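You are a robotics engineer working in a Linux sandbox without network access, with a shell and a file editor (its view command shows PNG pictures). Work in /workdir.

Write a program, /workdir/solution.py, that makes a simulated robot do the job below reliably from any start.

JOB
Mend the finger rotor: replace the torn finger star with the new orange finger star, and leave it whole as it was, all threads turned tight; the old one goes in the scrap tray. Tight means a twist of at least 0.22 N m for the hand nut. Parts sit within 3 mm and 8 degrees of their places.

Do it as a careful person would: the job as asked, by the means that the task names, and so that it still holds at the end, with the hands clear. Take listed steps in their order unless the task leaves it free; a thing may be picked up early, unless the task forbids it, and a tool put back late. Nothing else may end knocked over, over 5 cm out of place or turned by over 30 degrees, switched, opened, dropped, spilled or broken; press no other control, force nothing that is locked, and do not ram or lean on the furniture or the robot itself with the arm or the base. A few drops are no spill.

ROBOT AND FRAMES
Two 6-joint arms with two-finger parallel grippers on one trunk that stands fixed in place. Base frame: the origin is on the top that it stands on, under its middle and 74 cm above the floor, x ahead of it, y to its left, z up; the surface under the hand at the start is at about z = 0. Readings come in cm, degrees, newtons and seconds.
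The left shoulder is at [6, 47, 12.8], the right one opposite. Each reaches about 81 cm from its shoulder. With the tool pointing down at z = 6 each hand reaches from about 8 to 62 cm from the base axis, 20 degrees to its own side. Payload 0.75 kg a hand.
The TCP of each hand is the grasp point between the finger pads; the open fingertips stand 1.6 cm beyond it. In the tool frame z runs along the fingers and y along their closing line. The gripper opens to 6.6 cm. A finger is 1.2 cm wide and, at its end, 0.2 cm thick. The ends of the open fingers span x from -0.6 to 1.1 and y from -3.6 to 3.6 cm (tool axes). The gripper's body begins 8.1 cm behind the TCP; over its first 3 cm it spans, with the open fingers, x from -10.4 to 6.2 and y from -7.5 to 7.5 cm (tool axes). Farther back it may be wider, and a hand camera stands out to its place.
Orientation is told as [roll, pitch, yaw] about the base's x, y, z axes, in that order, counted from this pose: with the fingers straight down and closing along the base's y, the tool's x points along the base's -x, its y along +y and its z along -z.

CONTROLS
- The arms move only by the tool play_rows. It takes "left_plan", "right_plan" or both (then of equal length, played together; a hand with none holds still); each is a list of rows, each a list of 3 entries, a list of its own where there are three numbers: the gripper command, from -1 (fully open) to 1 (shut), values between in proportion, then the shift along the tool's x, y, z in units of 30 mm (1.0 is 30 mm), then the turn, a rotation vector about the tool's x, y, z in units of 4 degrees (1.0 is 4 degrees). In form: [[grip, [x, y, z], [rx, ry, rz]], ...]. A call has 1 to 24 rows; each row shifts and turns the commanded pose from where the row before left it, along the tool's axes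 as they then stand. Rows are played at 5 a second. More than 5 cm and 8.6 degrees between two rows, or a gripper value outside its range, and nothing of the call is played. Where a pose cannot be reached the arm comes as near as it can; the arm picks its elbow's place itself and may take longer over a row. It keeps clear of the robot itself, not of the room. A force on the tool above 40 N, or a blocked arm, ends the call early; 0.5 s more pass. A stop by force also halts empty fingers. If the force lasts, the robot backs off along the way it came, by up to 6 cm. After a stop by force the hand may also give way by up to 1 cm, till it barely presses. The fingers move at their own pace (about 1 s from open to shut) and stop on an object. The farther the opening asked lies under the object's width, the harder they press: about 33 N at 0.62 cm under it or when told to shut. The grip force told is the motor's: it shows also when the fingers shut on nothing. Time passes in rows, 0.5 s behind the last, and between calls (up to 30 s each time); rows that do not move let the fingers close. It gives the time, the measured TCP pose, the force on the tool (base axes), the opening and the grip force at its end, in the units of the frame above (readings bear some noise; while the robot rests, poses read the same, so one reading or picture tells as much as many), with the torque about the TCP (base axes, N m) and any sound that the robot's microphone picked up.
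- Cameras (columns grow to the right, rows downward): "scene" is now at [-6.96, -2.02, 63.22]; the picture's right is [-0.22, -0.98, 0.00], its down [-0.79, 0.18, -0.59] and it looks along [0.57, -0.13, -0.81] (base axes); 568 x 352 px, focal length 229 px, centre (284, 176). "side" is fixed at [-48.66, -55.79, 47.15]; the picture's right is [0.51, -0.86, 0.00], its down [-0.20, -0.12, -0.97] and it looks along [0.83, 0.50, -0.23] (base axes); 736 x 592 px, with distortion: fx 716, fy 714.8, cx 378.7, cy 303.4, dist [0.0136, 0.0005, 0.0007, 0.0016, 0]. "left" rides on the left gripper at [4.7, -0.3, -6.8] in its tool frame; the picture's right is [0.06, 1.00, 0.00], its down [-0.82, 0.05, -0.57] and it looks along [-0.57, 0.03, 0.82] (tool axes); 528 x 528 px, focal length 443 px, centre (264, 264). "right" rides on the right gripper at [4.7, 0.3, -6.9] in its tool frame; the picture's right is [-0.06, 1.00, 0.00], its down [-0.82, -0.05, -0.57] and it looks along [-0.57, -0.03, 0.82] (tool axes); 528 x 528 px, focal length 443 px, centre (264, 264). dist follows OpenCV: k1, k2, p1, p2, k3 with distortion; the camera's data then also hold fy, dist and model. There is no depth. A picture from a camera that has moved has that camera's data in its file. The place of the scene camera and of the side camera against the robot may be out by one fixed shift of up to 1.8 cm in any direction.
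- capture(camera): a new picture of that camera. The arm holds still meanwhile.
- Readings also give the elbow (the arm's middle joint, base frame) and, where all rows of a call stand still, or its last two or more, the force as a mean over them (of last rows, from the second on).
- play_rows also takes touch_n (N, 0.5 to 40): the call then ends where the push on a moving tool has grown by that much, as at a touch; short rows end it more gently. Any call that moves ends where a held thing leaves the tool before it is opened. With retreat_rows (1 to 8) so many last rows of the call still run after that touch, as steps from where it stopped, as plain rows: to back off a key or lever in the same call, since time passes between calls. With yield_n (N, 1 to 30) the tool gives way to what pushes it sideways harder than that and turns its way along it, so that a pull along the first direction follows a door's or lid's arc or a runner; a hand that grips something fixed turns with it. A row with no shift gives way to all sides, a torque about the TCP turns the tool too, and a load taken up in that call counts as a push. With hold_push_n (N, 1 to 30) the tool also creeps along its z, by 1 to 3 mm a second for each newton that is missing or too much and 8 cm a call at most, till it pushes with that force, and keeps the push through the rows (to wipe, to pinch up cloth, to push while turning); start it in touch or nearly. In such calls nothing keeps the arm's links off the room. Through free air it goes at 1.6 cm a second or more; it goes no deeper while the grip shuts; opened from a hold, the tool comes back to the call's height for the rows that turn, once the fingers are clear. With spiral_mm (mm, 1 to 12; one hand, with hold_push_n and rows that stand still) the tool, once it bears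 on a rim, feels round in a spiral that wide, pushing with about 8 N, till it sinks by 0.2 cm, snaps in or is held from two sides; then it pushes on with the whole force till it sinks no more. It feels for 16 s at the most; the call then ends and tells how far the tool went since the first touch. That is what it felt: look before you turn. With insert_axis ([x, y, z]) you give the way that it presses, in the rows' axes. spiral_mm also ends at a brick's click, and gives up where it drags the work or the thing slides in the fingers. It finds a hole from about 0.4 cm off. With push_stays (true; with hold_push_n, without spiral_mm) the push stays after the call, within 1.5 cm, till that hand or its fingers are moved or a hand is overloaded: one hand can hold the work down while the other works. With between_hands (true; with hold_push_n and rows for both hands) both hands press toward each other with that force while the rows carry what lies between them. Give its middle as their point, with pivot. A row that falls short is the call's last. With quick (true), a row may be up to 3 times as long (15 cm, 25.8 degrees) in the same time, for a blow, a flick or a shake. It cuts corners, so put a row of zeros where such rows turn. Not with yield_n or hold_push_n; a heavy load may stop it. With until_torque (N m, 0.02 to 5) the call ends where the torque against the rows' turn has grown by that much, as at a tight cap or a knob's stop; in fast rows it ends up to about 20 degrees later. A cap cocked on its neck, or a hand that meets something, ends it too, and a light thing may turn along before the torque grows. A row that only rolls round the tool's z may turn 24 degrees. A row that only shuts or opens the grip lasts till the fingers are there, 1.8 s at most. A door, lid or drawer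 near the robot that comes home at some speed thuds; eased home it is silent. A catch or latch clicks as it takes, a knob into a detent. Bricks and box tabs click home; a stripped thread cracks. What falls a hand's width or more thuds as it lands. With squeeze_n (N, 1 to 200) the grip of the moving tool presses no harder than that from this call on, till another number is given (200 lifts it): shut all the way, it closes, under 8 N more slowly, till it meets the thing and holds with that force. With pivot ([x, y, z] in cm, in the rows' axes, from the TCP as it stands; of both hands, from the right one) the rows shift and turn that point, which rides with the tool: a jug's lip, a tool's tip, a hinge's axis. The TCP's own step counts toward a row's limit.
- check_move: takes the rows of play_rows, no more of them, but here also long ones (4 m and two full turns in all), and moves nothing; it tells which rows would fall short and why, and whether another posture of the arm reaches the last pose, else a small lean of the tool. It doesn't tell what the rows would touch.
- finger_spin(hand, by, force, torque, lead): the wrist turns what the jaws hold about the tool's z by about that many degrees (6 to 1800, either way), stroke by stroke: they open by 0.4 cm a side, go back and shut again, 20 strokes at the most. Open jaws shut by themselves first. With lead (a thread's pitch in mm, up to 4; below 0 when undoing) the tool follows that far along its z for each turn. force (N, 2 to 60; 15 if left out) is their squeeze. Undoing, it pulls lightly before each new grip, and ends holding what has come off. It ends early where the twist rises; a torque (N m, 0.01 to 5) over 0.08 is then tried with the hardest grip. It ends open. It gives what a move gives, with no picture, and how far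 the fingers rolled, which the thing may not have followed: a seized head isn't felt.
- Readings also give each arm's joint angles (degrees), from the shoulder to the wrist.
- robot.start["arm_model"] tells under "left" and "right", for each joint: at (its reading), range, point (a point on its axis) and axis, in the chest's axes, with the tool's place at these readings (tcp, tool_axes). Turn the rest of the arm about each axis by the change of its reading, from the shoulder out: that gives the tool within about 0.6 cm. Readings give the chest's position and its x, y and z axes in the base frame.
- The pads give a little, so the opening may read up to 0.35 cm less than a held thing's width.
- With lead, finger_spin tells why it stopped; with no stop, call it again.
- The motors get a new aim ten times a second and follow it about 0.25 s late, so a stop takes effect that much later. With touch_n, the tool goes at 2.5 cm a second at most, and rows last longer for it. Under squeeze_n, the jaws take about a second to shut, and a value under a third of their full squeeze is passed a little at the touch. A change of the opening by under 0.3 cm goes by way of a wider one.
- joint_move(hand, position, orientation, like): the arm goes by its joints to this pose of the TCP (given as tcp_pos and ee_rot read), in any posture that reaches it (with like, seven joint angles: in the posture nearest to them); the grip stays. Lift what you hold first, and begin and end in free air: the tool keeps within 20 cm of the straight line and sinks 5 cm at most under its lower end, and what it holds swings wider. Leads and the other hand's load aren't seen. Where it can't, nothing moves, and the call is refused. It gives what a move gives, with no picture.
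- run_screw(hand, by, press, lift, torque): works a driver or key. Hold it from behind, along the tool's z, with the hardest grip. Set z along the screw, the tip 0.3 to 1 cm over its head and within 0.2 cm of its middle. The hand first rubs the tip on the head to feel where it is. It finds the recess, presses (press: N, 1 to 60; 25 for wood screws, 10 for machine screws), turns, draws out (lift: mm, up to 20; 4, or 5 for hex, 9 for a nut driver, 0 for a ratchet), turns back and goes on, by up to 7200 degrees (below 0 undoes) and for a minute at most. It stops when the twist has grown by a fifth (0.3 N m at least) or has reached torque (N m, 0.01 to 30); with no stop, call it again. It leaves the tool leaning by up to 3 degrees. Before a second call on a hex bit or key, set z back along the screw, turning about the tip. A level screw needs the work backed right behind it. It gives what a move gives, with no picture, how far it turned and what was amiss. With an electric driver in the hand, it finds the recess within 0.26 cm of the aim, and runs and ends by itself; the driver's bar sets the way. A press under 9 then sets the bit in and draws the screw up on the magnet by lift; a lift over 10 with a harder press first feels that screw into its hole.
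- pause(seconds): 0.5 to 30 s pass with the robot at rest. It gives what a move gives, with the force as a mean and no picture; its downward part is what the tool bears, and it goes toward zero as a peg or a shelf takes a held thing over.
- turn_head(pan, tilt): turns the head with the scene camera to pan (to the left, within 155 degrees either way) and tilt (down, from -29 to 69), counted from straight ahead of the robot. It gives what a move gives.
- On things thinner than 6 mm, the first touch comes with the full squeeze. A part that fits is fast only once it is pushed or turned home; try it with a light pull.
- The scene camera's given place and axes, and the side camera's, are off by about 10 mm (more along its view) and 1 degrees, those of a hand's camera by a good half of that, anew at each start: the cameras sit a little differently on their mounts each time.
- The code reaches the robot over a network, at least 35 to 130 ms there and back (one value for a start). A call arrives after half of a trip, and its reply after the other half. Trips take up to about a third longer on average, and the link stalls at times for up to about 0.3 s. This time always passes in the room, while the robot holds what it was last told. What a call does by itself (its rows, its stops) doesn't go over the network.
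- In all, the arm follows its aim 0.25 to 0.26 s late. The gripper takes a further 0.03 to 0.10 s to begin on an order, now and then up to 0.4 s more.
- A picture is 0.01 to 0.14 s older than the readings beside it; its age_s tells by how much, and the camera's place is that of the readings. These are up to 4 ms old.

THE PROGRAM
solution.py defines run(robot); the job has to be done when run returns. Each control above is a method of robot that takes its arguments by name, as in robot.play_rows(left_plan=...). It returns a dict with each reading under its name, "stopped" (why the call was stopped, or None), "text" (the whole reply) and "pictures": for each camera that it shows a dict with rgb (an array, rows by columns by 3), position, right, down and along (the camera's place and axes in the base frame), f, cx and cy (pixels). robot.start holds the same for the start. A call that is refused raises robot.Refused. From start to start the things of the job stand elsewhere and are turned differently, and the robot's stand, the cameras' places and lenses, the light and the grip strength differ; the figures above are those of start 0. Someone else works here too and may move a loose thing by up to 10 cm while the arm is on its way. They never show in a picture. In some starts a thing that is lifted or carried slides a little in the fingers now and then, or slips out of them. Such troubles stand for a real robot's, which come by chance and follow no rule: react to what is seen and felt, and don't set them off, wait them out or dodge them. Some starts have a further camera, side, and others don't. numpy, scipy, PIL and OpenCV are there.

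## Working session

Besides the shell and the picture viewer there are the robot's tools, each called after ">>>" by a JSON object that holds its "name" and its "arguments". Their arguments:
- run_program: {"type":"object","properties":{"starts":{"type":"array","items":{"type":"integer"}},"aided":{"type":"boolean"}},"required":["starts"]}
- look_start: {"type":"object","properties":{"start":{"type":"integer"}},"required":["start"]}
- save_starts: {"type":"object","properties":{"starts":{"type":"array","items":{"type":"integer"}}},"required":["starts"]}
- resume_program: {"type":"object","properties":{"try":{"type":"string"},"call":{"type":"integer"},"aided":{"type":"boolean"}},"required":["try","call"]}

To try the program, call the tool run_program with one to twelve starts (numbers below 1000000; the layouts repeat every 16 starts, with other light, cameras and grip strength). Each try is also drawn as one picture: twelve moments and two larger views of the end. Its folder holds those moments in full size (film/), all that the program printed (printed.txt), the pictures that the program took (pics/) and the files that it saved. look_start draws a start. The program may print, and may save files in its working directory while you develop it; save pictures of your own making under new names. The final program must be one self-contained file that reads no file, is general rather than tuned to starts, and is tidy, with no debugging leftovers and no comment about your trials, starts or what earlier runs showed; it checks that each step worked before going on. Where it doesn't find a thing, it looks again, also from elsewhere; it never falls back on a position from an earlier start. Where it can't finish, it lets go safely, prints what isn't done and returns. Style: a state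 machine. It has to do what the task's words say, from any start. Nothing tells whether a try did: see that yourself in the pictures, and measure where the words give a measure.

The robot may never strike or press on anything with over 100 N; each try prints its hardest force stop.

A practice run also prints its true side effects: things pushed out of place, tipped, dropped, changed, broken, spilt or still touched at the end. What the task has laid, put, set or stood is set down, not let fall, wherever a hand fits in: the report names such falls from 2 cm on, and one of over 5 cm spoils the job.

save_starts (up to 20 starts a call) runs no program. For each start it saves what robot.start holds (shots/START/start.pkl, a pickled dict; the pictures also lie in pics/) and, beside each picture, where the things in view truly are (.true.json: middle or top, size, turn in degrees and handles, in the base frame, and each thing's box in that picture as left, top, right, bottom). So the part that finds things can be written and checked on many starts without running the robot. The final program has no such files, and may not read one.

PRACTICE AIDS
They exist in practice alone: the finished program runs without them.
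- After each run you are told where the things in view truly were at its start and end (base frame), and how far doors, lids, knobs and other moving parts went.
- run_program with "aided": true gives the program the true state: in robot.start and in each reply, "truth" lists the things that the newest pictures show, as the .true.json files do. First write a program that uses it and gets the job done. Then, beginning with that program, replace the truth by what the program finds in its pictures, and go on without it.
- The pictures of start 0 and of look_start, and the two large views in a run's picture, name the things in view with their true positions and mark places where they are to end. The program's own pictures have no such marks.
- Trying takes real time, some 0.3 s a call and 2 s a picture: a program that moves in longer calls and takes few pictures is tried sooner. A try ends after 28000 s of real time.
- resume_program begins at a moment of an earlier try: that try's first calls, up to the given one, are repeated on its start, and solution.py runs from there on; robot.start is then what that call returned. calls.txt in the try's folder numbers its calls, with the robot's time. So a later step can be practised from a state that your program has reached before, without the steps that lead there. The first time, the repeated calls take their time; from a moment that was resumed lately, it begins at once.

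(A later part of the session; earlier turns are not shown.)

```bash
cd /workdir; cat src/p4_arm.py
```

```text
# -------------------------------------------------------------------- arms

class Trouble(Exception):
    """A step did not work."""


class Chain:
    """The kinematics of one arm, as the robot's own model gives them."""

    def __init__(self, start, side):
        model = start["arm_model"][side]
        self.moving = [k for k, (low, high) in enumerate(model["range"]) if high > low]
        chest = pose(start["chest position"], Rotation.from_matrix(np.array(start["chest axes"]).T).as_matrix())
        self.rest = np.radians(model["at"])[self.moving]
        self.limits = np.radians(model["range"])[self.moving]
        self.points = apply(chest, model["point"])[self.moving]
        self.axes = unit(np.array(model["axis"])[self.moving]) @ chest[:3, :3].T
        self.tool = chest @ pose(model["tcp"], Rotation.from_matrix(np.array(model["tool_axes"]).T).as_matrix())
        self.shoulder = self.points[1]
        self.upper, self.fore, self.hand = (np.linalg.norm(b - a) for a, b in (
            self.points[[1, 2]], self.points[[2, 4]], (self.points[4], self.tool[:3, 3])))
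        self.rest_angles = self.planar(self.tool)

    def forward(self, q):
        """The tool's pose and the Jacobian at the joint angles q."""
        T, points, axes = np.eye(4), [], []
        for point, axis, R in zip(self.points, self.axes, turn(self.axes * (q - self.rest)[:, None])):
            points.append(apply(T, point))
            axes.append(T[:3, :3] @ axis)
            T = T @ pose(point - R @ point, R)
        T = T @ self.tool
        return T, np.c_[np.cross(axes, T[:3, 3] - np.array(points)), axes].T

    def planar(self, T):
        """Joint angles for a tool that points about down, each up to a constant; None out of reach."""
        upper, fore = self.upper, self.fore
        wrist = T[:3, 3] - self.hand * T[:3, 2] - self.shoulder
        reach = np.linalg.norm(wrist)
        if reach > upper + fore - 0.3 or np.hypot(*wrist[:2]) < 12:
            return None
        bearing = np.arctan2(wrist[1], wrist[0])
        bend = np.arccos((reach ** 2 - upper ** 2 - fore ** 2) / (2 * upper * fore))
        lean = np.arccos(wrist[2] / reach) - np.arctan2(fore * np.sin(bend), upper + fore * np.cos(bend))
        pitch = np.arctan2(T[:3, 2] @ heading(bearing), T[2, 2]) % (2 * np.pi)
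        return np.array([bearing * np.sign(self.axes[0, 2]), lean, bend, 0, pitch - lean - bend,
                         (yaw_of(T) - bearing) * np.sign(self.axes[5, 2])])

    def guess(self, T, margin=4 * DEG):
        """Joint angles near those of the pose; None where the arm cannot take it."""
        angles = self.planar(T)
        if angles is None:
            return None
        q = wrap(self.rest + angles - self.rest_angles)
        if abs(T[:3, 2] @ heading(self.bearing(T[:3, 3]) + np.pi / 2)) > 0.05:
            q = self.solve(T, q)
        return q if ((q > self.limits[:, 0] + margin) & (q < self.limits[:, 1] - margin)).all() else None

    def bearing(self, p):
        return np.arctan2(*(p - self.shoulder)[1::-1])

    def ceiling(self, T):
        """The greatest height to which the tool can be raised from the pose."""
        hand = self.hand * T[:3, 2]
        room = (self.upper + self.fore - 0.9) ** 2 - np.square((T[:3, 3] - hand - self.shoulder)[:2]).sum()
        return self.shoulder[2] + np.sqrt(room) + hand[2] if room > 0 else -np.inf

    def bones(self, T):
        """The shoulder, the elbow, the wrist and the TCP."""
        wrist = T[:3, 3] - self.hand * T[:3, 2]
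        way, reach = unit(wrist - self.shoulder), np.linalg.norm(wrist - self.shoulder)
        along = min((reach ** 2 + self.upper ** 2 - self.fore ** 2) / (2 * reach), self.upper)
        elbow = self.shoulder + along * way + np.sqrt(self.upper ** 2 - along ** 2) * unit(UP - way[2] * way)
        return np.array([self.shoulder, elbow, wrist, T[:3, 3]])

    def solve(self, T, q):
        for _ in range(20):
            now, J = self.forward(q)
            error = difference(T, now)
            if np.abs(error).max() < 1e-4:
                break
            step = np.linalg.solve(J.T @ J + 1e-6 * np.eye(6), J.T @ error)
            q = q + step * min(1, 0.3 / np.abs(step).max())
        return q


class Arm:
    """One arm, moved in true poses.

    The joints' zero errors and the camera's mount come from the calibration. Friction gives each
    joint a dead band; its aim within that band is tracked, and the slack is taken up ahead of a move.
    """
    DEAD_BAND = np.array([0.17, 1.1, 0.42, 0.2, 0.3, 0.33]) * DEG
    STIFFNESS = np.array([1.5, 1.6, 2.9, 0.25, 0.75, 0.12]) / DEG
    FELT_SHARE = np.array([0.3, 0.45, 0.4, 0, 0.3, 0])
    FELT_BIAS = np.array([0, -0.3, 0, 0, 0, 0]) * DEG
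    FULL_OPENING = 6.6

    def __init__(self, robot, side):
        self.robot, self.side, self.chain = robot, side, Chain(robot.start, side)
        self.note(robot.start)
        self.zero_error, self.aim, self.grip = np.zeros(6), self.q, -1.0
        self.told_mount = inv(self.chain.forward(self.q)[0]) @ Picture.told_pose(robot.start["pictures"][side])
        self.mount = self.told_mount
        self.load, self.in_hand = None, None

    def note(self, reply):
        """Take in the readings of a reply."""
        side, self.reply = self.side, reply
        axes = Rotation.from_euler("xyz", reply[side + "_ee_rot"], degrees=True).as_matrix() @ TOOL_DOWN
        angles = np.radians(reply[side + "_joint angles"])[self.chain.moving]
        self.q = self.chain.solve(pose(reply[side + "_tcp_pos"], axes), angles)
        self.opening = reply[side + "_width"]
        self.force, self.torque = (np.array(reply[side + name]) for name in ("_ft_force", "_ft_torque"))

    def felt_slack(self):
        """How far the joints' aims lie from their angles, judged by the motors' torques."""
        T, J = self.chain.forward(self.q)
        at_wrist = J[:3, :3] + np.cross(J[3:, :3].T, -self.chain.hand * T[:3, 2]).T
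        return -np.r_[self.force @ at_wrist / 100, self.torque @ J[3:, 3:]] / self.STIFFNESS - self.FELT_BIAS

    def take_as_free(self):
        """An arm that touches nothing is within the dead bands of its aims."""
        tracked, felt = np.clip([self.aim - self.q, self.felt_slack()], -self.DEAD_BAND, self.DEAD_BAND)
        self.aim = self.q + tracked + self.FELT_SHARE * (felt - tracked)

    def command_for(self, aim):
        """The pose to command so that the joints, which sag under the arm's weight, take this aim."""
        shoulder, _, wrist, _ = self.chain.bones(self.chain.forward(aim)[0])
        sag = np.array([0, 0.15 + 0.023 * np.hypot(*(wrist - shoulder)[:2]), 0.4, 0, 0, 0]) * DEG
        return self.chain.forward(aim - sag)[0]

    @property
    def tool(self):
        return self.chain.forward(self.q + self.zero_error)[0]

    @property
    def carried(self):
        """The pose of the load."""
        return self.tool @ self.in_hand

    @property
    def jaws(self):
        return [(jaws(self.opening), self.tool)]

    @property
    def blockers(self):
        """What the hand and its load hide from the camera."""
        return self.jaws + ([(KINDS[self.load].shapes, self.carried)] if self.load else [])

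    def reaches(self, T):
        return T[2, 3] <= self.chain.ceiling(T) and self.chain.guess(T) is not None

    def joints_for(self, T):
        q = self.chain.guess(T, margin=0)
        if q is None:
            raise Trouble(f"the {self.side} arm cannot reach {np.round(T[:3, 3], 1)}")
        return self.chain.solve(T, q) - self.zero_error

    def look(self):
        shot = self.robot.capture(camera=self.side)["pictures"][self.side]
        return Picture(shot, self.tool @ self.mount)

    def still(self, rows):
        return [[self.grip, [0, 0, 0], [0, 0, 0]]] * rows

    def play(self, rows, **options):
        """Gives why the call was stopped, if so."""
        self.note(self.robot.play_rows(**{self.side + "_plan": rows}, **options))
        if self.reply["stopped"]:
            self.aim = self.q + self.felt_slack()
        return self.reply["stopped"]

    def take_aims(self, aims, rest):
        """Give the joints these aims in turn, then stand still for some rows."""
        rows, commands = [], [self.command_for(aim) for aim in [self.aim] + aims]
        for A, B in zip(commands, commands[1:]):
            step = difference(inv(A) @ B, pose())
            n = int(np.ceil(max(np.linalg.norm(step[:3]) / 4.9, np.linalg.norm(step[3:]) / (8.4 * DEG), 1e-6)))
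            rows += [[self.grip, (step[:3] / 3 / n).tolist(), (step[3:] / (4 * DEG) / n).tolist()]] * n
        rows += self.still(rest)
        self.aim = aims[-1]
        for k in range(0, len(rows), 24):
            if self.play(rows[k:k + 24]):
                raise Trouble(f"the {self.side} arm was {self.reply['stopped']}")

    def drive(self, path):
        """Take the joints through a list of angles, one row each."""
        aims, slack = [], self.aim - self.q
        for last, q in zip([self.q] + path, path):
            slack = np.clip(slack + (q - last) * self.DEAD_BAND / (0.02 * DEG), -self.DEAD_BAND, self.DEAD_BAND)
            aims.append(q + slack)
        self.take_aims(aims, rest=1)
        self.take_as_free()

    def move(self, T, step=3.5):
        """Go straight to the pose, by so much a row."""
        here, goal = self.tool, self.joints_for(T)
        distance = np.linalg.norm(T[:3, 3] - here[:3, 3])
        some = [self.chain.forward(self.q + (goal - self.q) * u)[0] for u in np.linspace(0, 1, 5)]
        swing = sum(np.linalg.norm(difference(A, B)[3:]) for A, B in zip(some, some[1:]))
        n = int(np.ceil(max(distance / step, swing / (7.2 * DEG), 1e-6)))
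        path = []
        for u in np.arange(1, n + 1) / n:
            q = self.q + (goal - self.q) * u + self.zero_error
            on_line = pose(here[:3, 3] + (T[:3, 3] - here[:3, 3]) * u, self.chain.forward(q)[0][:3, :3])
            path.append(self.chain.solve(on_line, q) - self.zero_error)
        self.drive(path)

    def glide(self, poses):
        """Go through closely spaced poses, leaving out those that a row can span."""
        kept = [self.tool]
        for T, following in zip(poses, poses[1:]):
            step = difference(following, kept[-1])
            if np.linalg.norm(step[:3]) > 3.5 or np.linalg.norm(step[3:]) > 7.5 * DEG:
                kept.append(T)
        self.drive([self.joints_for(T) for T in kept[1:] + poses[-1:]])

    def settle(self, T, tolerance, ahead, tries=8):
        """Creep up on the pose until the point so far ahead of the TCP is within the tolerance.

        Joints that have little to do are left at rest, and the others make up for them.
        """
        target = T @ pose(ahead * UP)
        for _ in range(tries):
            now, J = self.chain.forward(self.q + self.zero_error)
            error = difference(target, now @ pose(ahead * UP)) / tolerance
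            if np.abs(error).max() <= 1:
                return
            J[:3] += np.cross(J[3:].T, ahead * now[:3, 2]).T
            J /= tolerance[:, None]
            free, step = list(range(6)), np.linalg.solve(J, error)
            for joint in (1, 2, 5, 0, 3, 4):
                fewer = [k for k in free if k != joint]
                trial = np.zeros(6)
                trial[fewer] = np.linalg.lstsq(J[:, fewer], error, rcond=None)[0] if fewer else []
                if np.abs(error - J @ trial).max() < 0.6:
                    free, step = fewer, trial
            self.drive([self.q + step])

    def bear(self, push):
        """Bear down with so many newtons (below zero: pull up), by the shoulder alone. Gives the rise."""
        height, slack = self.tool[2, 3], np.zeros(6)
        lever = -self.chain.forward(self.q)[1][2, 1] / 100
        slack[1] = np.sign(push) * self.DEAD_BAND[1] + push * lever / self.STIFFNESS[1]
        self.take_aims([self.q + slack], rest=2)
        return self.tool[2, 3] - height

    def carry_to(self, height, step):
        """Take the load straight up or down till its underside is at this height."""
        self.move(shifted(self.tool, (height - self.carried[2, 3]) * UP), step)

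    def touch_down(self, height):
        """Bear down lightly till the load stands at about this height, and take the push off again."""
        for _ in range(4):
            if self.bear(3) > -0.1 or self.carried[2, 3] < height + 0.05:
                break
        self.bear(0)

    def roll_room(self, way):
        """How far the hand can still turn that way, with its sign."""
        return self.chain.limits[5, int(way > 0)] - way * 12 * DEG - self.q[5]

    def roll(self, angle, step=24 * DEG, **options):
        """Turn the hand about its own axis, anticlockwise as seen from above. Gives why it stopped early, if so."""
        n = int(np.ceil(abs(angle) / step))
        for k in range(0, n, 24):
            rows = [[self.grip, [0, 0, 0], [0, 0, float(-angle / n / (4 * DEG))]]] * min(24, n - k)
            self.aim = self.aim + np.eye(6)[5] * angle / n * len(rows)
            if self.play(rows, **options):
                break
        return self.reply["stopped"] if n else None

    def set_jaws(self, opening):
        self.grip = float(np.clip(1 - 2 * opening / self.FULL_OPENING, -1, 1))
        self.play(self.still(1))

    def open_jaws(self, opening):
        self.set_jaws(opening)
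        self.take_as_free()


class Calibration:
    """Joint zero errors, camera mounts and the rotor's pose, from pictures of the jaws and the rotor."""
    PRIOR = np.r_[np.array([1.2, 0.6, 0.6, 2.5, 2.0, 2.5]) * DEG, spread(0.7, 0.7, 0.4, 0.4)]

    def __init__(self, arms, rotor):
        self.arms, self.rough_rotor, self.rotor = arms, rotor, rotor
        self.x, self.sights = np.zeros(3 + 12 * len(arms)), []

    def unpack(self, x, arm):
        own = x[3 + 12 * self.arms.index(arm):][:12]
        rotor = self.rough_rotor @ upright((x[0], x[1], 0), x[2])
        return rotor, own[:6], arm.told_mount @ twist(own[6:])

    def add_jaws(self, arm, picture):
        """Gives whether the picture shows the arm's jaws well enough to learn from."""
        picture = picture.taken_from(arm.told_mount)
        found = fit_mount(picture, arm.opening)
        dbg('jaws q %.2f' % found.quality)  #D
        if found.quality > 0.8:
            self.add(arm, picture, found)
        return found.quality > 0.8

    def add_rotor(self, arm, picture, is_first):
        """Gives whether the picture shows the rotor well enough to learn from. An arm's first view may be far off."""
        model, T = rotor_model(TORN), self.rotor
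        if is_first:
            _, T = sweep(picture, model, T, grid(span(8, 0.5), span(8, 0.5), span(2, 2)), span(12, 4) * DEG, 3)
        found = fit(picture, model, T, spread(2, 2, 4, 6), (20, 14, 10, 7, 5, 3, 2, 2), arm.jaws, 12)
        dbg('view q %.2f' % found.quality, found.count, d6(found.pose, self.rotor))  #D
        if found.quality > 0.6:
            self.add(arm, picture, found, 12)
        return found.quality > 0.6

    def add(self, arm, picture, found, height=None):
        """Add a fit of the rotor (about the point so high on its axis), or of the jaws."""
        floor = spread(0.01, 0.01, 0.1, 0.1) if height is None else spread(0.03, 0.03, 0.08, 0.08)
        weight = np.linalg.inv(np.linalg.cholesky(found.covariance + np.diag(floor ** 2)))
        self.sights.append((arm, arm.q, inv(picture.camera) @ found.pose, height, weight))
        self.x = least_squares(self.misfit, self.x, loss="soft_l1", f_scale=3, max_nfev=12).x
        for each in self.arms:
            self.rotor, each.zero_error, each.mount = self.unpack(self.x, each)

    def misfit(self, x):
        rows = [x / np.r_[3, 3, 10 * DEG, np.tile(self.PRIOR, len(self.arms))]]
        for arm, q, seen, height, weight in self.sights:
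            rotor, zero_error, mount = self.unpack(x, arm)
            if height is None:
                rows.append(weight @ difference(mount @ seen, pose()))
            else:
                camera, up = arm.chain.forward(q + zero_error)[0] @ mount, pose(height * UP)
                rows.append(weight @ difference(camera @ seen @ up, rotor @ up))
        return np.concatenate(rows)
```

```bash
cd /workdir; cat src/p1_geom.py src/p2_shapes.py
```

```text
"""Mend the finger rotor: swap its torn finger star for the new orange one.

Lengths are in cm; angles are in radians unless a name or call says degrees.
Poses are 4 x 4 matrices in the base frame. A part's own frame has its origin
in the middle of its underside, z up its bore and x toward a corner of its hub.
"""
import copy
import functools
import itertools
from collections import namedtuple

import cv2
import numpy as np
from scipy.optimize import least_squares
from scipy.spatial.transform import Rotation

# ---------------------------------------------------------------- geometry

DEG = np.pi / 180
UP = np.array([0.0, 0.0, 1.0])
TOOL_DOWN = np.diag([-1.0, 1.0, -1.0])


def pose(p=(0, 0, 0), R=None):
    T = np.eye(4)
    T[:3, 3] = p
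    if R is not None:
        T[:3, :3] = R
    return T


def inv(T):
    return pose(-T[:3, :3].T @ T[:3, 3], T[:3, :3].T)


def apply(T, X):
    return np.asarray(X, float) @ T[:3, :3].T + T[:3, 3]


def unit(v):
    return v / np.maximum(np.linalg.norm(v, axis=-1, keepdims=True), 1e-9)


def turn(rotvec):
    return Rotation.from_rotvec(rotvec).as_matrix()


def upright(p, yaw=0.0):
    return pose(p, turn(yaw * UP))


def tool_down(p, yaw, lean=np.zeros(3)):
    """A tool that points down but for the rotation vector lean, its camera looking along the heading yaw."""
    return pose(p, turn(lean) @ turn(yaw * UP) @ TOOL_DOWN)


def lean_of(T):
    """The rotation vector by which a pose's z leans from the vertical, be it up or down."""
    axis = np.cross(UP, T[:3, 2]) * np.sign(T[2, 2])
    return unit(axis) * np.arccos(min(abs(T[2, 2]), 1))


def yaw_of(T):
    level = turn(-lean_of(T)) @ T[:3, 1]
    return np.arctan2(-level[0], level[1])


def tilt_of(T):
    return np.arccos(np.clip(T[2, 2], -1, 1))


def shifted(T, d):
    return pose(d) @ T


def at_height(T, z):
    return shifted(T, (0, 0, z - T[2, 3]))


def twist(x, pivot=np.zeros(3)):
    """The motion that shifts the pivot by x[:3] and turns about it by x[3:]."""
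    R = turn(x[3:])
    return pose(pivot + x[:3] - R @ pivot, R)


def difference(A, B):
    """Shift and rotation vector that take pose B to pose A."""
    return np.r_[A[:3, 3] - B[:3, 3], Rotation.from_matrix(A[:3, :3] @ B[:3, :3].T).as_rotvec()]


def spread(flat, height, tilt_deg, yaw_deg):
    """Standard deviations for the six freedoms of a pose."""
    return np.array([flat, flat, height, tilt_deg * DEG, tilt_deg * DEG, yaw_deg * DEG])


def wrap(angle, period=2 * np.pi):
    return (angle + period / 2) % period - period / 2


def heading(angle):
    return np.array([np.cos(angle), np.sin(angle), 0.0])


def apart(A, B):
    """Distance between two poses, seen from above."""
    return np.linalg.norm(A[:2, 3] - B[:2, 3])


# ------------------------------------------------------------------ shapes
# A shape tells its outline as seen from an eye (points, their tangents, the way
# out of the body, the tint inside) and which points it hides from that eye.

ANY, GREEN, WARM, BLUE, RED, DARK, PALE = range(7)


def hexagon(across_flats):
    return circle(across_flats / np.sqrt(3), 6)


def circle(radius, n=48, lobe=0.0):
    a = np.arange(n) * 2 * np.pi / n
    return (radius + lobe * np.cos(6 * a))[:, None] * np.c_[np.cos(a), np.sin(a)]


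def rectangle(a, b):
    return np.array([[a, b], [-a, b], [-a, -b], [a, -b]]) / 2


def behind_solid(normals, offsets, eye, points):
    """Whether the sight lines to the points pass through a convex solid."""
    along = (points - eye) @ normals.T
    along[np.abs(along) < 1e-9] = 1e-9
    t = (offsets - normals @ eye) / along
    enter = np.where(along < 0, t, 0).max(1).clip(min=0)
    return enter < np.where(along > 0, t, 1).min(1).clip(max=1)


class Outline:
    """Collects outline samples."""

    def __init__(self):
        self.rows = []

    def add(self, points, tangent, out, tint):
        self.rows.append((points, np.broadcast_to(tangent, points.shape),
                          np.broadcast_to(out, points.shape), np.full(len(points), tint)))

    def arrays(self):
        return [np.concatenate(column) for column in zip(*self.rows)]


class Rod:
    """One tapered finger of a star."""
    ROOT, TIP, HEIGHT = 1.8, 7.5, 0.625

    def __init__(self, angle, tint, length=TIP):
        self.way, self.tint, self.length = heading(angle), tint, length

    def spine(self, r):
        return self.HEIGHT * UP + np.multiply.outer(r, self.way)

    def radius(self, r):
        return np.interp(r, [self.ROOT, self.TIP], [0.532, 0.364])

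    def edges(self, eye):
        found = Outline()
        r = np.arange(self.ROOT + 0.6, self.length - 0.3, 0.31)
        end = self.spine(self.length)
        side = unit(np.cross(self.way, end - eye))
        for s in (side, -side):
            found.add(self.spine(r) + np.outer(self.radius(r), s), self.way, s, self.tint)
        if self.length == self.TIP:
            sight = unit(end - eye)
            out = unit(self.way - (self.way @ sight) * sight)
            across = np.cross(self.way, side)
            across *= np.sign(across @ out)
            tip = max(end + 0.285 * across, end - 0.2 * self.way + 0.364 * across, key=lambda p: p @ out)
            found.add(np.tile(tip, (3, 1)), side, out, self.tint)
        return found.arrays()

    def hides(self, eye, points):
        sight, origin = unit(points - eye), eye - self.HEIGHT * UP
        b = sight @ self.way
        r = (origin @ self.way - b * (sight @ origin)) / np.maximum(1 - b * b, 1e-6)
        r = r.clip(self.ROOT, self.length - 0.2)
        nearest = self.spine(r) - eye
        t = (nearest * sight).sum(1)
        gap = np.linalg.norm(nearest - t[:, None] * sight, axis=1)
        return (gap < self.radius(r) + 0.1) & (t < np.linalg.norm(points - eye, axis=1) - 0.1)


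class Prism:
    """A polygon drawn out along z; one of many corners counts as round."""

    def __init__(self, corners, low, high, tint, bore=None, crease=False, centre=(0, 0)):
        self.corners, self.low, self.high = corners + centre, low, high
        self.tint, self.bore, self.crease = tint, bore, crease
        hull = corners if len(corners) <= 8 else circle(np.linalg.norm(corners, axis=1).mean(), 16)
        normals = self.normals(hull)
        self.planes = np.vstack([self.lifted(normals, 0), UP, -UP])
        self.offsets = np.r_[(normals * (hull + centre)).sum(1), high, -low] - 0.02

    @staticmethod
    def normals(corners):
        side = np.roll(corners, -1, 0) - corners
        return unit(np.c_[side[:, 1], -side[:, 0]])

    @staticmethod
    def lifted(flat, z):
        return np.c_[flat, np.full(len(flat), z)]

    @classmethod
    def rim(cls, corners):
        """Samples round a polygon, with their outward normals."""
        normals = cls.normals(corners)
        if len(corners) > 8:
            return corners, unit(normals + np.roll(normals, 1, 0))
        side = np.roll(corners, -1, 0) - corners
        counts = np.clip(np.linalg.norm(side, axis=1) / 0.3, 2, 20).astype(int)
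        k = np.repeat(np.arange(len(corners)), counts)
        u = np.concatenate([np.linspace(0.15, 0.85, n) for n in counts])
        return corners[k] + u[:, None] * side[k], normals[k]

    def edges(self, eye):
        found = Outline()

        def add_rim(p, n, z, rise, tint):
            found.add(self.lifted(p, z), np.cross(UP, self.lifted(n, 0)), self.lifted(n, rise), tint)

        p, n = self.rim(self.corners)
        front = ((eye[:2] - p) * n).sum(1) > 0
        for z, rise in ((self.high, 1), (self.low, -1)):
            face_seen = (eye[2] - z) * rise > 0
            add_rim(p[front != face_seen], n[front != face_seen], z, rise, self.tint)
            if face_seen and self.crease:
                add_rim(p[front], n[front], z, 0, ANY)
            if face_seen and self.bore is not None:
                add_rim(*self.rim(self.bore), z, 0, ANY)
        facing = ((eye[:2] - self.corners) * self.normals(self.corners)).sum(1) > 0
        heights = np.linspace(self.low + 0.2, self.high - 0.2, max(2, int((self.high - self.low) / 0.4)))
        for corner in self.corners[facing != np.roll(facing, 1)]:
            found.add(np.c_[np.tile(corner, (len(heights), 1)), heights], UP,
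                      np.r_[corner - self.corners.mean(0), 0], self.tint)
        return found.arrays()

    def hides(self, eye, points):
        return behind_solid(self.planes, self.offsets, eye, points)


class Jaw:
    """One wedge-shaped finger of a gripper, in the tool frame."""
    TIP, FAR, NEAR, THICK = 1.6, -0.2, 0.794, 0.174
    FAR_SLOPE, NEAR_SLOPE, INNER_SLOPE, OUTER_SLOPE = 0.361, 0.197, 0.1, 0.448

    def __init__(self, side, opening):
        self.side, self.half = side, opening / 2 - 0.005

    def edges(self, eye):
        s, found = self.side, Outline()
        far = np.array([self.FAR, s * self.half, self.TIP])
        outer = np.array([self.NEAR, s * (self.half + self.THICK), self.TIP])
        for start, run, out, n in (
                (far, np.array([self.NEAR - self.FAR, 0, 0]), [0, -s, 1.0], 12),
                (far, 5 * np.array([-self.FAR_SLOPE, s * self.INNER_SLOPE, -1]), [-1.0, -s, 0], 25),
                (outer, 2.5 * np.array([self.NEAR_SLOPE, s * self.OUTER_SLOPE, -1]), [1.0, s, 0], 25)):
            found.add(start + np.outer(np.linspace(0.1, 0.9, n), run), unit(run), out, DARK)
        return found.arrays()

    def hides(self, eye, points):
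        s = self.side
        normals = np.array([[0, 0, 1], [-1, 0, self.FAR_SLOPE], [1, 0, self.NEAR_SLOPE],
                            [0, -s, -self.INNER_SLOPE], [0, s, self.OUTER_SLOPE]])
        offsets = normals[:, 2] * self.TIP + [0, -self.FAR, self.NEAR, -self.half, self.half + self.THICK]
        return behind_solid(normals, offsets + 0.08, eye, points)


def jaws(opening):
    return [Jaw(-1, opening), Jaw(1, opening)]


def star(tint, first_deg, length=Rod.TIP):
    fingers = [Rod((first_deg + 60 * k) * DEG, tint, length) for k in range(6)]
    return [Prism(hexagon(3.6), 0, 2.4, tint, hexagon(1.79))] + fingers


# height, radius: its size; width: between the jaws; pinch: height of the fingertips on it;
# hexed: whether it has six sides to be gripped by
Kind = namedtuple("Kind", "shapes tint height radius width pinch hexed")
KINDS = {
    "hand nut": Kind([Prism(circle(1.98, 72, 0.132), 0.69, 2.19, DARK, circle(0.63, 16)),
                      Prism(circle(1.28, 24), 0, 0.69, ANY)], DARK, 2.3, 2.1, 3.75, 0.95, True),
    "pressure ring": Kind([Prism(circle(2.4), 0, 1.0, ANY, circle(1.035, 24), crease=True)],
                          PALE, 1.0, 2.4, 4.8, 0.35, False),
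    "green star": Kind(star(GREEN, 0), GREEN, 2.4, 7.5, 3.6, 1.3, True),
    "spacer": Kind([Prism(circle(1.91), 0, 1.6, PALE, circle(1.03, 24))], PALE, 1.6, 1.9, 3.8, 0.6, False),
    "torn star": Kind(star(WARM, 30), WARM, 2.4, 7.5, 3.6, 1.4, True),
    "new star": Kind(star(WARM, 30), WARM, 2.4, 7.5, 3.6, 1.4, True),
}

# The parts that come off the rotor, from below, and the height of each one's underside.
MENDED = ["new star", "spacer", "green star", "pressure ring", "hand nut"]
TORN = ["torn star"] + MENDED[1:]
SEATS = {"torn star": 11.0, "new star": 11.0, "spacer": 13.4, "green star": 15.0,
         "pressure ring": 17.4, "hand nut": 18.4}
HEX_TOP, THREAD_TOP, SHAFT_TOP, PITCH = 17.9, 19.5, 19.8, 0.175
SHAFT = [Prism(hexagon(1.7), 11.0, HEX_TOP, ANY), Prism(circle(0.6, 16), HEX_TOP, SHAFT_TOP, ANY)]
TRAY_SIDE, TRAY_RIM, TRAY_FLOOR = 20.0, 3.5, 0.4
TRAY = [Prism(rectangle(TRAY_SIDE, TRAY_SIDE), 0.3, TRAY_RIM, RED)]
LEAFLET_WIDTH, LEAFLET_DEPTH, LEAFLET_HEIGHT, LEAFLET_SLOPE = 42.0, 19.3, 27.0, 2.0

PLATE = [Prism(rectangle(9.9, 13.84), 0, 1.18, BLUE)] + [
    Prism(hexagon(1.18), 1.18, 1.75, ANY, centre=(x, y)) for x in (-3.6, 3.6) for y in (-5.5, 5.5)]
ROTOR_FOOT = [(PLATE, pose())] + [(KINDS[name].shapes, pose((0, 0, z))) for name, z in (
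    ("new star", 3.0), ("spacer", 5.4), ("green star", 7.0), ("spacer", 9.4))]


def rotor_model(stack):
    return ROTOR_FOOT + [(KINDS[name].shapes, pose((0, 0, SEATS[name]))) for name in stack]
```

```bash
cd /workdir; cat src/p3_vision.py src/p3b_find.py
```

```text
# ------------------------------------------------------------------ vision
# An item is a list of shapes with a pose; a model is a list of items.

Fit = namedtuple("Fit", "pose quality count covariance")


class Picture:
    """A white-balanced picture with a tint for each pixel, and the camera's pose."""

    def __init__(self, shot, camera):
        self.f, self.centre = shot["f"], np.array([shot["cx"], shot["cy"]]) - 0.5
        self.camera = camera
        rgb = shot["rgb"].astype(np.float32)
        some = rgb[::4, ::4].reshape(-1, 3)
        top = some.max(1)
        grey = some[(top > 50) & (top < 245) & (top - some.min(1) < 0.25 * top)]
        white = np.median(grey, 0) if len(grey) > 100 else np.float32(140)
        self.rgb = cv2.GaussianBlur(rgb / white, (0, 0), 0.7)
        self.hue, saturation, value = cv2.split(cv2.cvtColor(self.rgb, cv2.COLOR_RGB2HSV))
        chroma = saturation * value
        vivid = (saturation > 0.4) & (chroma >= 0.22)
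        self.tint = np.zeros(value.shape, np.uint8)
        self.tint[(saturation < 0.3) & (value >= 0.5)] = PALE
        self.tint[(value < 0.5) & (chroma < 0.22)] = DARK
        for tint, low, high in ((RED, -1, 11), (WARM, 11, 42), (GREEN, 95, 165), (BLUE, 190, 240), (RED, 345, 361)):
            self.tint[vivid & (self.hue >= low) & (self.hue < high)] = tint
        self.size = np.array(value.shape[::-1])

    @staticmethod
    def told_pose(shot):
        axes = np.array([shot["right"], shot["down"], shot["along"]]).T
        return pose(shot["position"], Rotation.from_matrix(axes).as_matrix())

    def taken_from(self, camera):
        """The same picture, with the camera's pose told in another frame."""
        picture = copy.copy(self)
        picture.camera = camera
        return picture

    @property
    def eye(self):
        return self.camera[:3, 3]

    def project(self, points):
        local = apply(inv(self.camera), points)
        return local[..., :2] / np.maximum(local[..., 2:], 0.5) * self.f + self.centre

    def ground(self, pixels, z):
        """Where the sight lines through the pixels meet the height z."""
        flat = (np.asarray(pixels, float) - self.centre) / self.f
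        sight = np.concatenate([flat, np.ones_like(flat[..., :1])], -1) @ self.camera[:3, :3].T
        return self.eye + sight * ((z - self.eye[2]) / np.minimum(sight[..., 2:], -1e-3))

    def within(self, pixels, margin=0):
        return ((pixels >= margin) & (pixels <= self.size - 1 - margin)).all(-1)

    def lookup(self, image, pixels):
        """An image's values at the pixels, zero outside."""
        at = np.rint(pixels).clip(0, self.size - 1).astype(int)
        return image[at[..., 1], at[..., 0]] * self.within(pixels)

    def mask(self, tint, blur):
        return cv2.GaussianBlur((self.tint == tint).astype(np.float32), (0, 0), blur)

    def directions(self, points, tangents, outs):
        """Pixels of outline samples, with their unit tangents and outward normals."""
        pixels = self.project(points)
        tangent = unit(self.project(points + 0.01 * tangents) - pixels)
        normal = np.c_[tangent[:, 1], -tangent[:, 0]]
        normal *= np.sign(((self.project(points + 0.01 * outs) - pixels) * normal).sum(1))[:, None]
        return pixels, tangent, normal

    def nearest_edges(self, pixels, tangent, normal, tints, reach):
        """For each sample the offset of the likeliest edge along its normal, and a weight."""
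        steps = np.arange(-reach - 3, reach + 4.0)
        grid = (pixels[:, None] + steps[:, None] * normal[:, None]).astype(np.float32)
        aside = tangent[:, None].astype(np.float32)
        profile = sum(cv2.remap(self.rgb, grid + k * aside, None, cv2.INTER_LINEAR,
                                borderMode=cv2.BORDER_REPLICATE) for k in (-1, 0, 1)) / 3
        seen = cv2.remap(self.tint, grid, None, cv2.INTER_NEAREST, borderMode=cv2.BORDER_REPLICATE)
        slope = np.linalg.norm(profile[:, 2:] - profile[:, :-2], axis=2)
        before, here, after = slope[:, 1:-3], slope[:, 2:-2], slope[:, 3:-1]
        wanted = tints[:, None]
        suits = np.where(wanted == ANY, 0.6, (seen[:, :-6] == wanted) * np.where(seen[:, 6:] == wanted, 0.25, 1))
        score = ((here >= before) & (here >= after) & (here > 0.04)) * suits * np.minimum(here, 0.35)
        score *= np.exp(-0.5 * (steps[3:-3] / reach) ** 2)
        best = np.arange(len(pixels)), score.argmax(1)
        a, b, c = before[best], here[best], after[best]
        offset = steps[best[1] + 3] + (0.5 * (a - c) / np.minimum(a - 2 * b + c, -1e-6)).clip(-1, 1)
        return offset, np.clip(score[best] / 0.2, 0, 1)


def placed(model, T):
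    return [(shapes, T @ where) for shapes, where in model]


def hidden(model, eye, points):
    covered = np.zeros(len(points), bool)
    for shapes, T in model:
        local_eye, local = apply(inv(T), eye), apply(inv(T), points)
        for shape in shapes:
            covered |= shape.hides(local_eye, local)
    return covered


def outline(model, eye, blockers=()):
    """The outline samples of a model that neither it nor the blockers hide."""
    singles = [([shape], T) for shapes, T in model for shape in shapes]
    found, owners = Outline(), []
    for k, ((shape,), T) in enumerate(singles):
        points, tangents, outs, tints = shape.edges(apply(inv(T), eye))
        found.rows.append((apply(T, points), tangents @ T[:3, :3].T, outs @ T[:3, :3].T, tints))
        owners += [k] * len(points)
    columns, owners = found.arrays(), np.array(owners)
    covered = hidden(blockers, eye, columns[0])
    for k, single in enumerate(singles):
        covered |= hidden([single], eye, columns[0]) & (owners != k)
    return [column[~covered] for column in columns]


def fit(picture, model, T, sigma, reaches=(8, 5, 3, 2, 2), blockers=(), height=0.0):
    """Refine the model's pose T on the picture's edges.

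    sigma says how far the pose may be off, about the point so high on the model's axis.
    The quality is the share of the visible outline that lies on edges.
    """
    pivot, prior, x = apply(T, height * UP), np.diag(1 / np.square(sigma)), np.zeros(6)
    for reach in reaches:
        points, tangents, outs, tints = outline(placed(model, twist(x, pivot) @ T), picture.eye, blockers)
        pixels, tangent, normal = picture.directions(points, tangents, outs)
        local = apply(inv(picture.camera), points)
        keep = picture.within(pixels, 4) & (local[:, 2] > 2)
        if keep.sum() < 10:
            return Fit(T, 0.0, 0, np.linalg.inv(prior))
        points, local, normal = points[keep], local[keep], normal[keep]
        offset, weight = picture.nearest_edges(pixels[keep], tangent[keep], normal, tints[keep], reach)
        pull = np.c_[normal, -(normal * local[:, :2]).sum(1) / local[:, 2]] * picture.f / local[:, 2:]
        pull = pull @ picture.camera[:3, :3].T
        J, step = np.c_[pull, np.cross(points - pivot - x[:3], pull)], np.zeros(6)
        for scale in (reach, reach / 2, max(0.6, reach / 4), max(0.6, reach / 4)):
            w = weight / (1 + ((offset - J @ step) / scale) ** 2) ** 2 / 1.5 ** 2
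            information = J.T @ (J * w[:, None]) + prior
            step = np.linalg.solve(information, J.T @ (w * offset) - prior @ x)
        x = np.r_[x[:3] + step[:3], Rotation.from_matrix(turn(step[3:]) @ turn(x[3:])).as_rotvec()]
    good = (weight > 0.1) & (np.abs(offset - J @ step) < 1.2)
    return Fit(twist(x, pivot) @ T, good.mean(), int(good.sum()), np.linalg.inv(information))


def best_fit(fits):
    return max(fits, key=lambda found: found.quality)


def grid(*axes):
    return np.stack(np.meshgrid(*axes, indexing="ij"), -1).reshape(-1, len(axes))


def span(half, step):
    return np.arange(-half, half + step / 2, step)


def colour_probes(model):
    """Points in the coloured bodies of a model, with their tints."""
    points, tints = [], []
    for shapes, T in model:
        for shape in shapes:
            if isinstance(shape, Rod):
                inside = shape.spine(np.linspace(2.5, shape.length - 0.2, 7))
            elif shape.tint == BLUE:
                inside = shape.lifted(0.93 * shape.rim(shape.corners)[0][::2], shape.high)
            else:
                continue
            points.append(apply(T, inside))
            tints += [shape.tint] * len(inside)
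    return np.vstack(points), np.array(tints)


def sweep(picture, model, T, shifts, yaws, blur):
    """The shift and turn of the model that puts most of it on its colours, with that share."""
    points, tints = colour_probes(model)
    masks = {tint: picture.mask(tint, blur) for tint in set(tints)}
    best = (-1.0, T)
    for yaw in yaws:
        turned = T @ upright((0, 0, 0), yaw)
        pixels = picture.project(apply(turned, points) + shifts[:, None])
        score = sum(picture.lookup(mask, pixels[:, tints == tint]).sum(1) for tint, mask in masks.items())
        if score.max() / len(points) > best[0]:
            best = (score.max() / len(points), shifted(turned, shifts[score.argmax()]))
    return best


def fit_mount(picture, opening):
    """The fit of the jaws in a hand's picture whose camera pose is given in the tool frame."""
    model = [(jaws(opening), pose())]
    points, tangents, outs, _ = outline(model, picture.eye)
    normal = picture.directions(points, tangents, outs)[2]
    shifts = grid(span(1.6, 0.1), span(1.6, 0.1), span(2.25, 0.25)) @ picture.camera[:3, :3].T
    pixels, dark = picture.project(points[::2] + shifts[:, None]), picture.mask(DARK, 3)
    inner, outer = pixels - 5 * normal[::2], pixels + 5 * normal[::2]
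    score = ((picture.lookup(dark, inner) - picture.lookup(dark, outer)) * picture.within(outer)).sum(1)
    return fit(picture, model, pose(shifts[score.argmax()]), spread(1, 1, 1, 1), (12, 8, 5, 3, 2, 2))


# ------------------------------------------------------------------ finders
# They redraw a picture as seen from above and slide a pattern over it.

CELL = 0.2
PLAN_X, PLAN_Y = np.arange(-12, 68, CELL), np.arange(-64, 64, CELL)


def plan_view(picture, image, z):
    """The image laid on the height z; its rows run along x and its columns along y."""
    points = grid(PLAN_X, PLAN_Y, [z])
    pixels = picture.project(points)
    seen = picture.within(pixels) & ((points - picture.eye) @ picture.camera[:3, 2] > 1)
    shape = len(PLAN_X), len(PLAN_Y)
    view = cv2.remap(image, pixels.astype(np.float32).reshape(*shape, 2), None, cv2.INTER_LINEAR,
                     borderMode=cv2.BORDER_REPLICATE)
    return view, seen.reshape(shape)


def pattern_plane(radius):
    """The cells round a pattern's middle, as complex numbers."""
    steps = np.arange(-round(radius / CELL), round(radius / CELL) + 1) * CELL
    return steps[:, None] + 1j * steps


def slide(view, pattern):
    return cv2.filter2D(view.astype(np.float32), -1, pattern.astype(np.float32), borderType=cv2.BORDER_CONSTANT)


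def balanced(inside, outside):
    return inside / inside.sum() - outside / outside.sum()


def peaks(scores, yaws, count):
    """The best places in score maps that stand for the yaws, as (score, pose)."""
    best, which, found = np.max(scores, 0), np.argmax(scores, 0), []
    for _ in range(count):
        i, j = np.unravel_index(best.argmax(), best.shape)
        found.append((best[i, j], upright((PLAN_X[i], PLAN_Y[j], 0), yaws[which[i, j]])))
        cv2.circle(best, (int(j), int(i)), int(3 / CELL), -9, -1)
    return found


def matches(view, radius, yaws, pattern, count=1):
    """The best places for a pattern, which tells its inside and its outside among the cells round it."""
    plane = pattern_plane(radius)
    return peaks([slide(view, balanced(*pattern(plane * np.exp(-1j * yaw)))) for yaw in yaws], yaws, count)


def star_places(picture, kind, count):
    def pattern(cells):
        r = np.abs(cells)
        aside = r * np.abs(np.sin(wrap(np.angle(cells / complex(*kind.shapes[1].way[:2])), 60 * DEG)))
        return (aside < 0.45) & (r < 7.4), (aside > 1) & (r > 3.5) & (r < 9)

    view, seen = plan_view(picture, picture.mask(kind.tint, 0.6), Rod.HEIGHT)
    return matches(view * seen, 9, np.arange(0, 60, 4) * DEG, pattern, count)


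def disc_places(picture, kind, count):
    body = kind.shapes[0]
    grey = cv2.GaussianBlur(picture.rgb.mean(2), (0, 0), 0.6)
    view, seen = plan_view(picture, grey, body.high)
    along_x, along_y = np.gradient(cv2.GaussianBlur(view, (0, 0), 0.7))
    slope = (along_x + 1j * along_y) * seen
    field = slope ** 2 / (np.abs(slope) ** 2 + 0.012 ** 2)
    plane = pattern_plane(3.4)
    r, outer, bore = np.abs(plane), *(np.linalg.norm(rim, axis=1).mean() for rim in (body.corners, body.bore))
    rims = np.exp(-((r - outer) / CELL) ** 2) + (kind.tint == PALE) * np.exp(-((r - bore) / CELL) ** 2)
    pattern = rims / rims.sum() * np.exp(2j * np.angle(plane))
    score = slide(field.real, pattern.real) + slide(field.imag, pattern.imag)
    face = (r > bore + 0.2) & (r < outer - 0.2)
    score *= slide(plan_view(picture, picture.mask(kind.tint, 0.6), body.high)[0] * seen, face / face.sum())
    return peaks([score], [0.0], count)


def likely_places(picture, name, count=4):
    """Where a part may lie on the table, best first."""
    kind = KINDS[name]
    is_star = len(kind.shapes) > 2
    found = (star_places if is_star else disc_places)(picture, kind, count)
    return [T for score, T in found if score > 0.25]


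def find_tray(picture):
    """The scrap tray's pose, or None."""
    def pattern(cells):
        out = np.maximum(np.abs(cells.real), np.abs(cells.imag)) - TRAY_SIDE / 2
        return (out < 0) & (out > -2.5), (out > 0) & (out < 2.5)

    view, seen = plan_view(picture, picture.mask(RED, 0.6), TRAY_RIM / 2)
    (score, T), = matches((view - 0.5) * seen, 18, np.arange(-45, 45, 5) * DEG, pattern)
    return fit(picture, [(TRAY, pose())], T, spread(1.5, 0.05, 0.1, 6), (14, 8, 5, 3)).pose if score > 0.4 else None


def find_leaflet(picture):
    """The pose of the middle of the leaflet's lower edge, with x to its back; or None."""
    def pattern(cells):
        band, beyond = np.abs(cells.real) < 4, np.abs(cells.imag) - LEAFLET_WIDTH / 2
        return band & (cells.real > 0) & (beyond < 0), band & (beyond < 5) & ((cells.real < 0) | (beyond > 1.5))

    view, seen = plan_view(picture, cv2.morphologyEx(picture.rgb.mean(2), cv2.MORPH_CLOSE, np.ones((5, 5))), 0)
    table = np.median(view[seen & (PLAN_X[:, None] > 0)])
    paper = (view / table - 1).clip(0, 0.25) / 0.25
    (score, T), = matches(paper * seen * (PLAN_X[:, None] > 20), 27, span(45, 3) * DEG, pattern)
    return T if score > 0.35 else None


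def find_rotor(picture):
    """The whole rotor's pose in a picture of the table, or None."""
    view, seen = plan_view(picture, picture.mask(BLUE, 0.6), 1.2)
    green = plan_view(picture, picture.mask(GREEN, 0.6), 7.6)[0] * seen
    r = np.abs(pattern_plane(14))
    score = slide(view * seen, balanced(r < 7, (r > 10) & (r < 14))) * slide(green, (r < 8) / (r < 8).sum())
    (_, T), = peaks([score], [0.0], 1)
    model = rotor_model(TORN)
    _, T = sweep(picture, model, T, grid(span(5, 0.5), span(5, 0.5), [0]), np.arange(-90, 90, 5) * DEG, 1.5)
    _, T = sweep(picture, model, T, grid(span(1, 0.25), span(1, 0.25), span(3, 1)), span(4, 2) * DEG, 1)
    found = best_fit(fit(picture, model, T @ upright((0, 0, 0), yaw * DEG), spread(1, 1.5, 1.5, 3), (3, 2, 2), height=8)
                     for yaw in (0, -60, 60))
    return found.pose if found.quality > 0.4 else None


def blots(picture, balls):
    """A mask of the balls (x, y, z, radius) in the picture."""
    mask = np.zeros(picture.tint.shape, np.uint8)
    depths = (balls[:, :3] - picture.eye) @ picture.camera[:3, 2]
    for pixel, depth, radius in zip(picture.project(balls[:, :3]), depths, balls[:, 3]):
        if depth > radius:
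            stretch = np.hypot(1, np.linalg.norm(pixel - picture.centre) / picture.f)
            cv2.circle(mask, tuple(int(c) for c in pixel), int(radius / depth * picture.f * min(stretch, 1.5)), 1, -1)
    return mask
```

```bash
cd /workdir; grep -n "REPLAY" solution.py | head; grep -n -A32 "def finish" solution.py | tail -60; tail -30 solution.py
```

```text
1877:REPLAY=('019_start38',374)
1885:_replay = pickle.load(open('/workdir/runs/%s/log.pkl' % REPLAY[0], 'rb'))[:REPLAY[1] + 1] if 'REPLAY' in globals() else []
1866:    def finish(self):
1867-        """Stand clear, and see that the tray still has the torn star."""
1868-        self.look_over()
1869-        if not self.bench.in_tray("torn star"):
1870-            return self.choose
1871-        print("The rotor is mended, its nut is tight and the torn star lies in the scrap tray.")
1872-        return None
1873-
1874-
1875-def run(robot):
1876-    Job(robot).run()
1877-REPLAY=('019_start38',374)
1878-
1879-
1880-# ======================================================= development harness
1881-import pickle, time, traceback, os
1882-np.set_printoptions(precision=2, suppress=True, linewidth=200)
1883-_log = []
1884-_notes = open("notes.txt", "w")
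1885-_replay = pickle.load(open('/workdir/runs/%s/log.pkl' % REPLAY[0], 'rb'))[:REPLAY[1] + 1] if 'REPLAY' in globals() else []
1886-def dbg(*a):
1887-    print('[%d]' % (len(_log) - 1), *a, file=_notes, flush=True)
1888-def d6(A, B):
1889-    return difference(A, B) * [1, 1, 1, 1 / DEG, 1 / DEG, 1 / DEG]
1890-def p6(T):
1891-    return d6(T, pose())
1892-class _Log:
1893-    def __init__(s, robot):
1894-        s.robot, s.start, s.Refused = robot, _replay[0][2] if _replay else robot.start, robot.Refused
1895-        _log.append(('start', {}, s.start))
1896-    def __getattr__(s, n):
1897-        def f(**kw):
1898-            if len(_log) < len(_replay):
--
1922:def finish(s):
1923-    _finish(s)
1924-    arm = s.grip_on_shaft(way=1); arm.bear(0); q0 = arm.q[5]; out = []
1925-    for k in range(40):
1926-        arm.roll(1.0 * DEG); arm.play(arm.still(3)); out.append('%.1f:%.2f' % ((arm.q[5] - q0) / DEG, -arm.torque[2]))
1927-    print(' '.join(out))
1928-    s.let_go(arm); out = []; q0 = arm.q[5]
1929-    for k in range(8):
1930-        arm.roll(1.0 * DEG); arm.play(arm.still(3)); out.append('%.1f:%.2f' % ((arm.q[5] - q0) / DEG, -arm.torque[2]))
1931-    print('open jaws', ' '.join(out))
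1932-Job.finish = finish
            if side and n != 'check_move':
                extra = [l for l in r['text'].split('\n') if not l.startswith(('time', 'left_', 'right_', 'chest', 'head', 'left joints', 'right joints'))]
                dbg('   .', '' if n == 'play_rows' else n, side[0], len(kw.get(side + '_plan', [])), {k: v for k, v in kw.items() if not k.endswith('_plan') and k != 'hand'} or '', 't', r['time'], r[side + '_tcp_pos'], r[side + '_ee_rot'],
                    'F', r[side + '_ft_force'], 'T', r[side + '_ft_torque'], 'w', r[side + '_width'], r[side + '_grasp_force'], 'STOP ' + str(r['stopped']) if r['stopped'] else '', [e for e in extra if not e.startswith('stopped')] or '')
            return r
        return f
_run = run
def run(robot):
    t = time.time()
    try:
        _run(_Log(robot))
    except Exception:
        dbg(traceback.format_exc()); print(traceback.format_exc()[-600:])
    dbg('real %.0f s, cpu %.0f s' % (time.time() - t, time.process_time()))
    pickle.dump(_log, open('log.pkl', 'wb'))
def tr(name):
    n = {'new star': 'orange finger star', 'green star': 'green finger star', 'torn star': 'torn finger star'}.get(name, name)
    return [(t['centre'], t['yaw'], t['tilt']) for t in _log[-1][2].get('truth', []) if t['name'] == n and not (abs(t['centre'][0] - 23.5) < .2 and t['centre'][2] < 10.5 and t['centre'][2] > 4)]
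_finish = Job.finish
def finish(s):
    _finish(s)
    arm = s.grip_on_shaft(way=1); arm.bear(0); q0 = arm.q[5]; out = []
    for k in range(40):
        arm.roll(1.0 * DEG); arm.play(arm.still(3)); out.append('%.1f:%.2f' % ((arm.q[5] - q0) / DEG, -arm.torque[2]))
    print(' '.join(out))
    s.let_go(arm); out = []; q0 = arm.q[5]
    for k in range(8):
        arm.roll(1.0 * DEG); arm.play(arm.still(3)); out.append('%.1f:%.2f' % ((arm.q[5] - q0) / DEG, -arm.torque[2]))
    print('open jaws', ' '.join(out))
Job.finish = finish
```

>>> {"name": "resume_program", "arguments": {"try": "019_start38", "call": 374, "aided": true}}

```text
start 38: the program ran to its end; ended at 703 s after 104 calls; force stops 0; side effects: none; picture: runs/020_start38/film.png
truly, at the start (base frame, cm): orange finger star middle [23.5, 5.0, 4.2], turned -90.0 degrees; spacer middle [23.5, 5.0, 6.2], turned -90.0 degrees; green finger star middle [23.5, 5.0, 8.2], turned -90.0 degrees; spacer middle [23.5, 5.0, 10.2], turned -90.0 degrees; orange finger star middle [36.5, -12.2, 1.2], turned -130.0 degrees; spacer middle [23.5, 5.0, 14.2], turned -90.0 degrees; green finger star middle [23.5, 5.0, 16.2], turned -90.0 degrees; pressure ring middle [23.5, 5.0, 17.9], turned -90.0 degrees; hand nut middle [23.5, 5.0, 19.5], turned -90.0 degrees; torn finger star middle [23.5, 5.0, 12.2], turned -90.0 degrees; rotor scrap top [29.0, -35.0, 0.4], turned -90.0 degrees; scrap tray middle [29.0, -35.0, 1.8], turned -90.0 degrees; leaflet middle [59.0, -10.8, 13.3], turned -90.0 degrees
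truly, at the end (base frame, cm): orange finger star middle [23.5, 5.0, 4.2], turned -90.0 degrees; spacer middle [23.5, 5.0, 6.2], turned -90.0 degrees; green finger star middle [23.5, 5.0, 8.2], turned -90.0 degrees; spacer middle [23.5, 5.0, 10.2], turned -90.0 degrees; orange finger star middle [23.5, 5.0, 12.2], turned -90.0 degrees; spacer middle [23.5, 5.0, 14.2], turned -149.0 degrees; green finger star middle [23.5, 5.0, 16.2], turned -90.0 degrees; pressure ring middle [23.6, 5.0, 17.9], turned -85.0 degrees; hand nut middle [23.5, 5.0, 19.5], turned 110.0 degrees; torn finger star middle [28.6, -35.3, 1.6], turned 164.0 degrees; rotor scrap top [29.0, -35.0, 0.4], turned -90.0 degrees; scrap tray middle [29.0, -35.0, 1.8], turned -90.0 degrees; filter screen middle [44.5, -55.0, 2.9], turned -98.0 degrees; leaflet middle [59.0, -10.8, 13.3], turned -90.0 degrees
The rotor is mended, its nut is tight and the torn star lies in the scrap tray.
0.1:0.20 0.3:0.39 0.9:0.48 1.7:0.57 2.5:0.64 3.3:0.73 3.9:0.74 4.8:0.78 5.6:0.82 6.8:0.83 7.3:0.85 8.8:0.77 10.0:0.72 11.0:0.76 12.2:0.76 13.3:0.74 14.1:0.66 15.1:0.63 16.2:0.63 17.5:0.60 19.6:0.46 19.6:0.48 20.4:0.64 20.9:0.80 23.4:0.38 24.1:0.40 25.5:0.43 26.1:0.44 26.9:0.58 27.8:0.60 28.8:0.60 29.7:0.58 30.6:0.62 31.8:0.63 32.3:0.61 33.6:0.64 35.1:0.55 35.2:0.74 35.6:0.83 36.0:0.97
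open jaws 0.9:0.03 1.9:0.03 2.7:0.06 3.6:0.06 4.8:0.03 5.7:0.04 6.8:0.01 7.7:0.02
```

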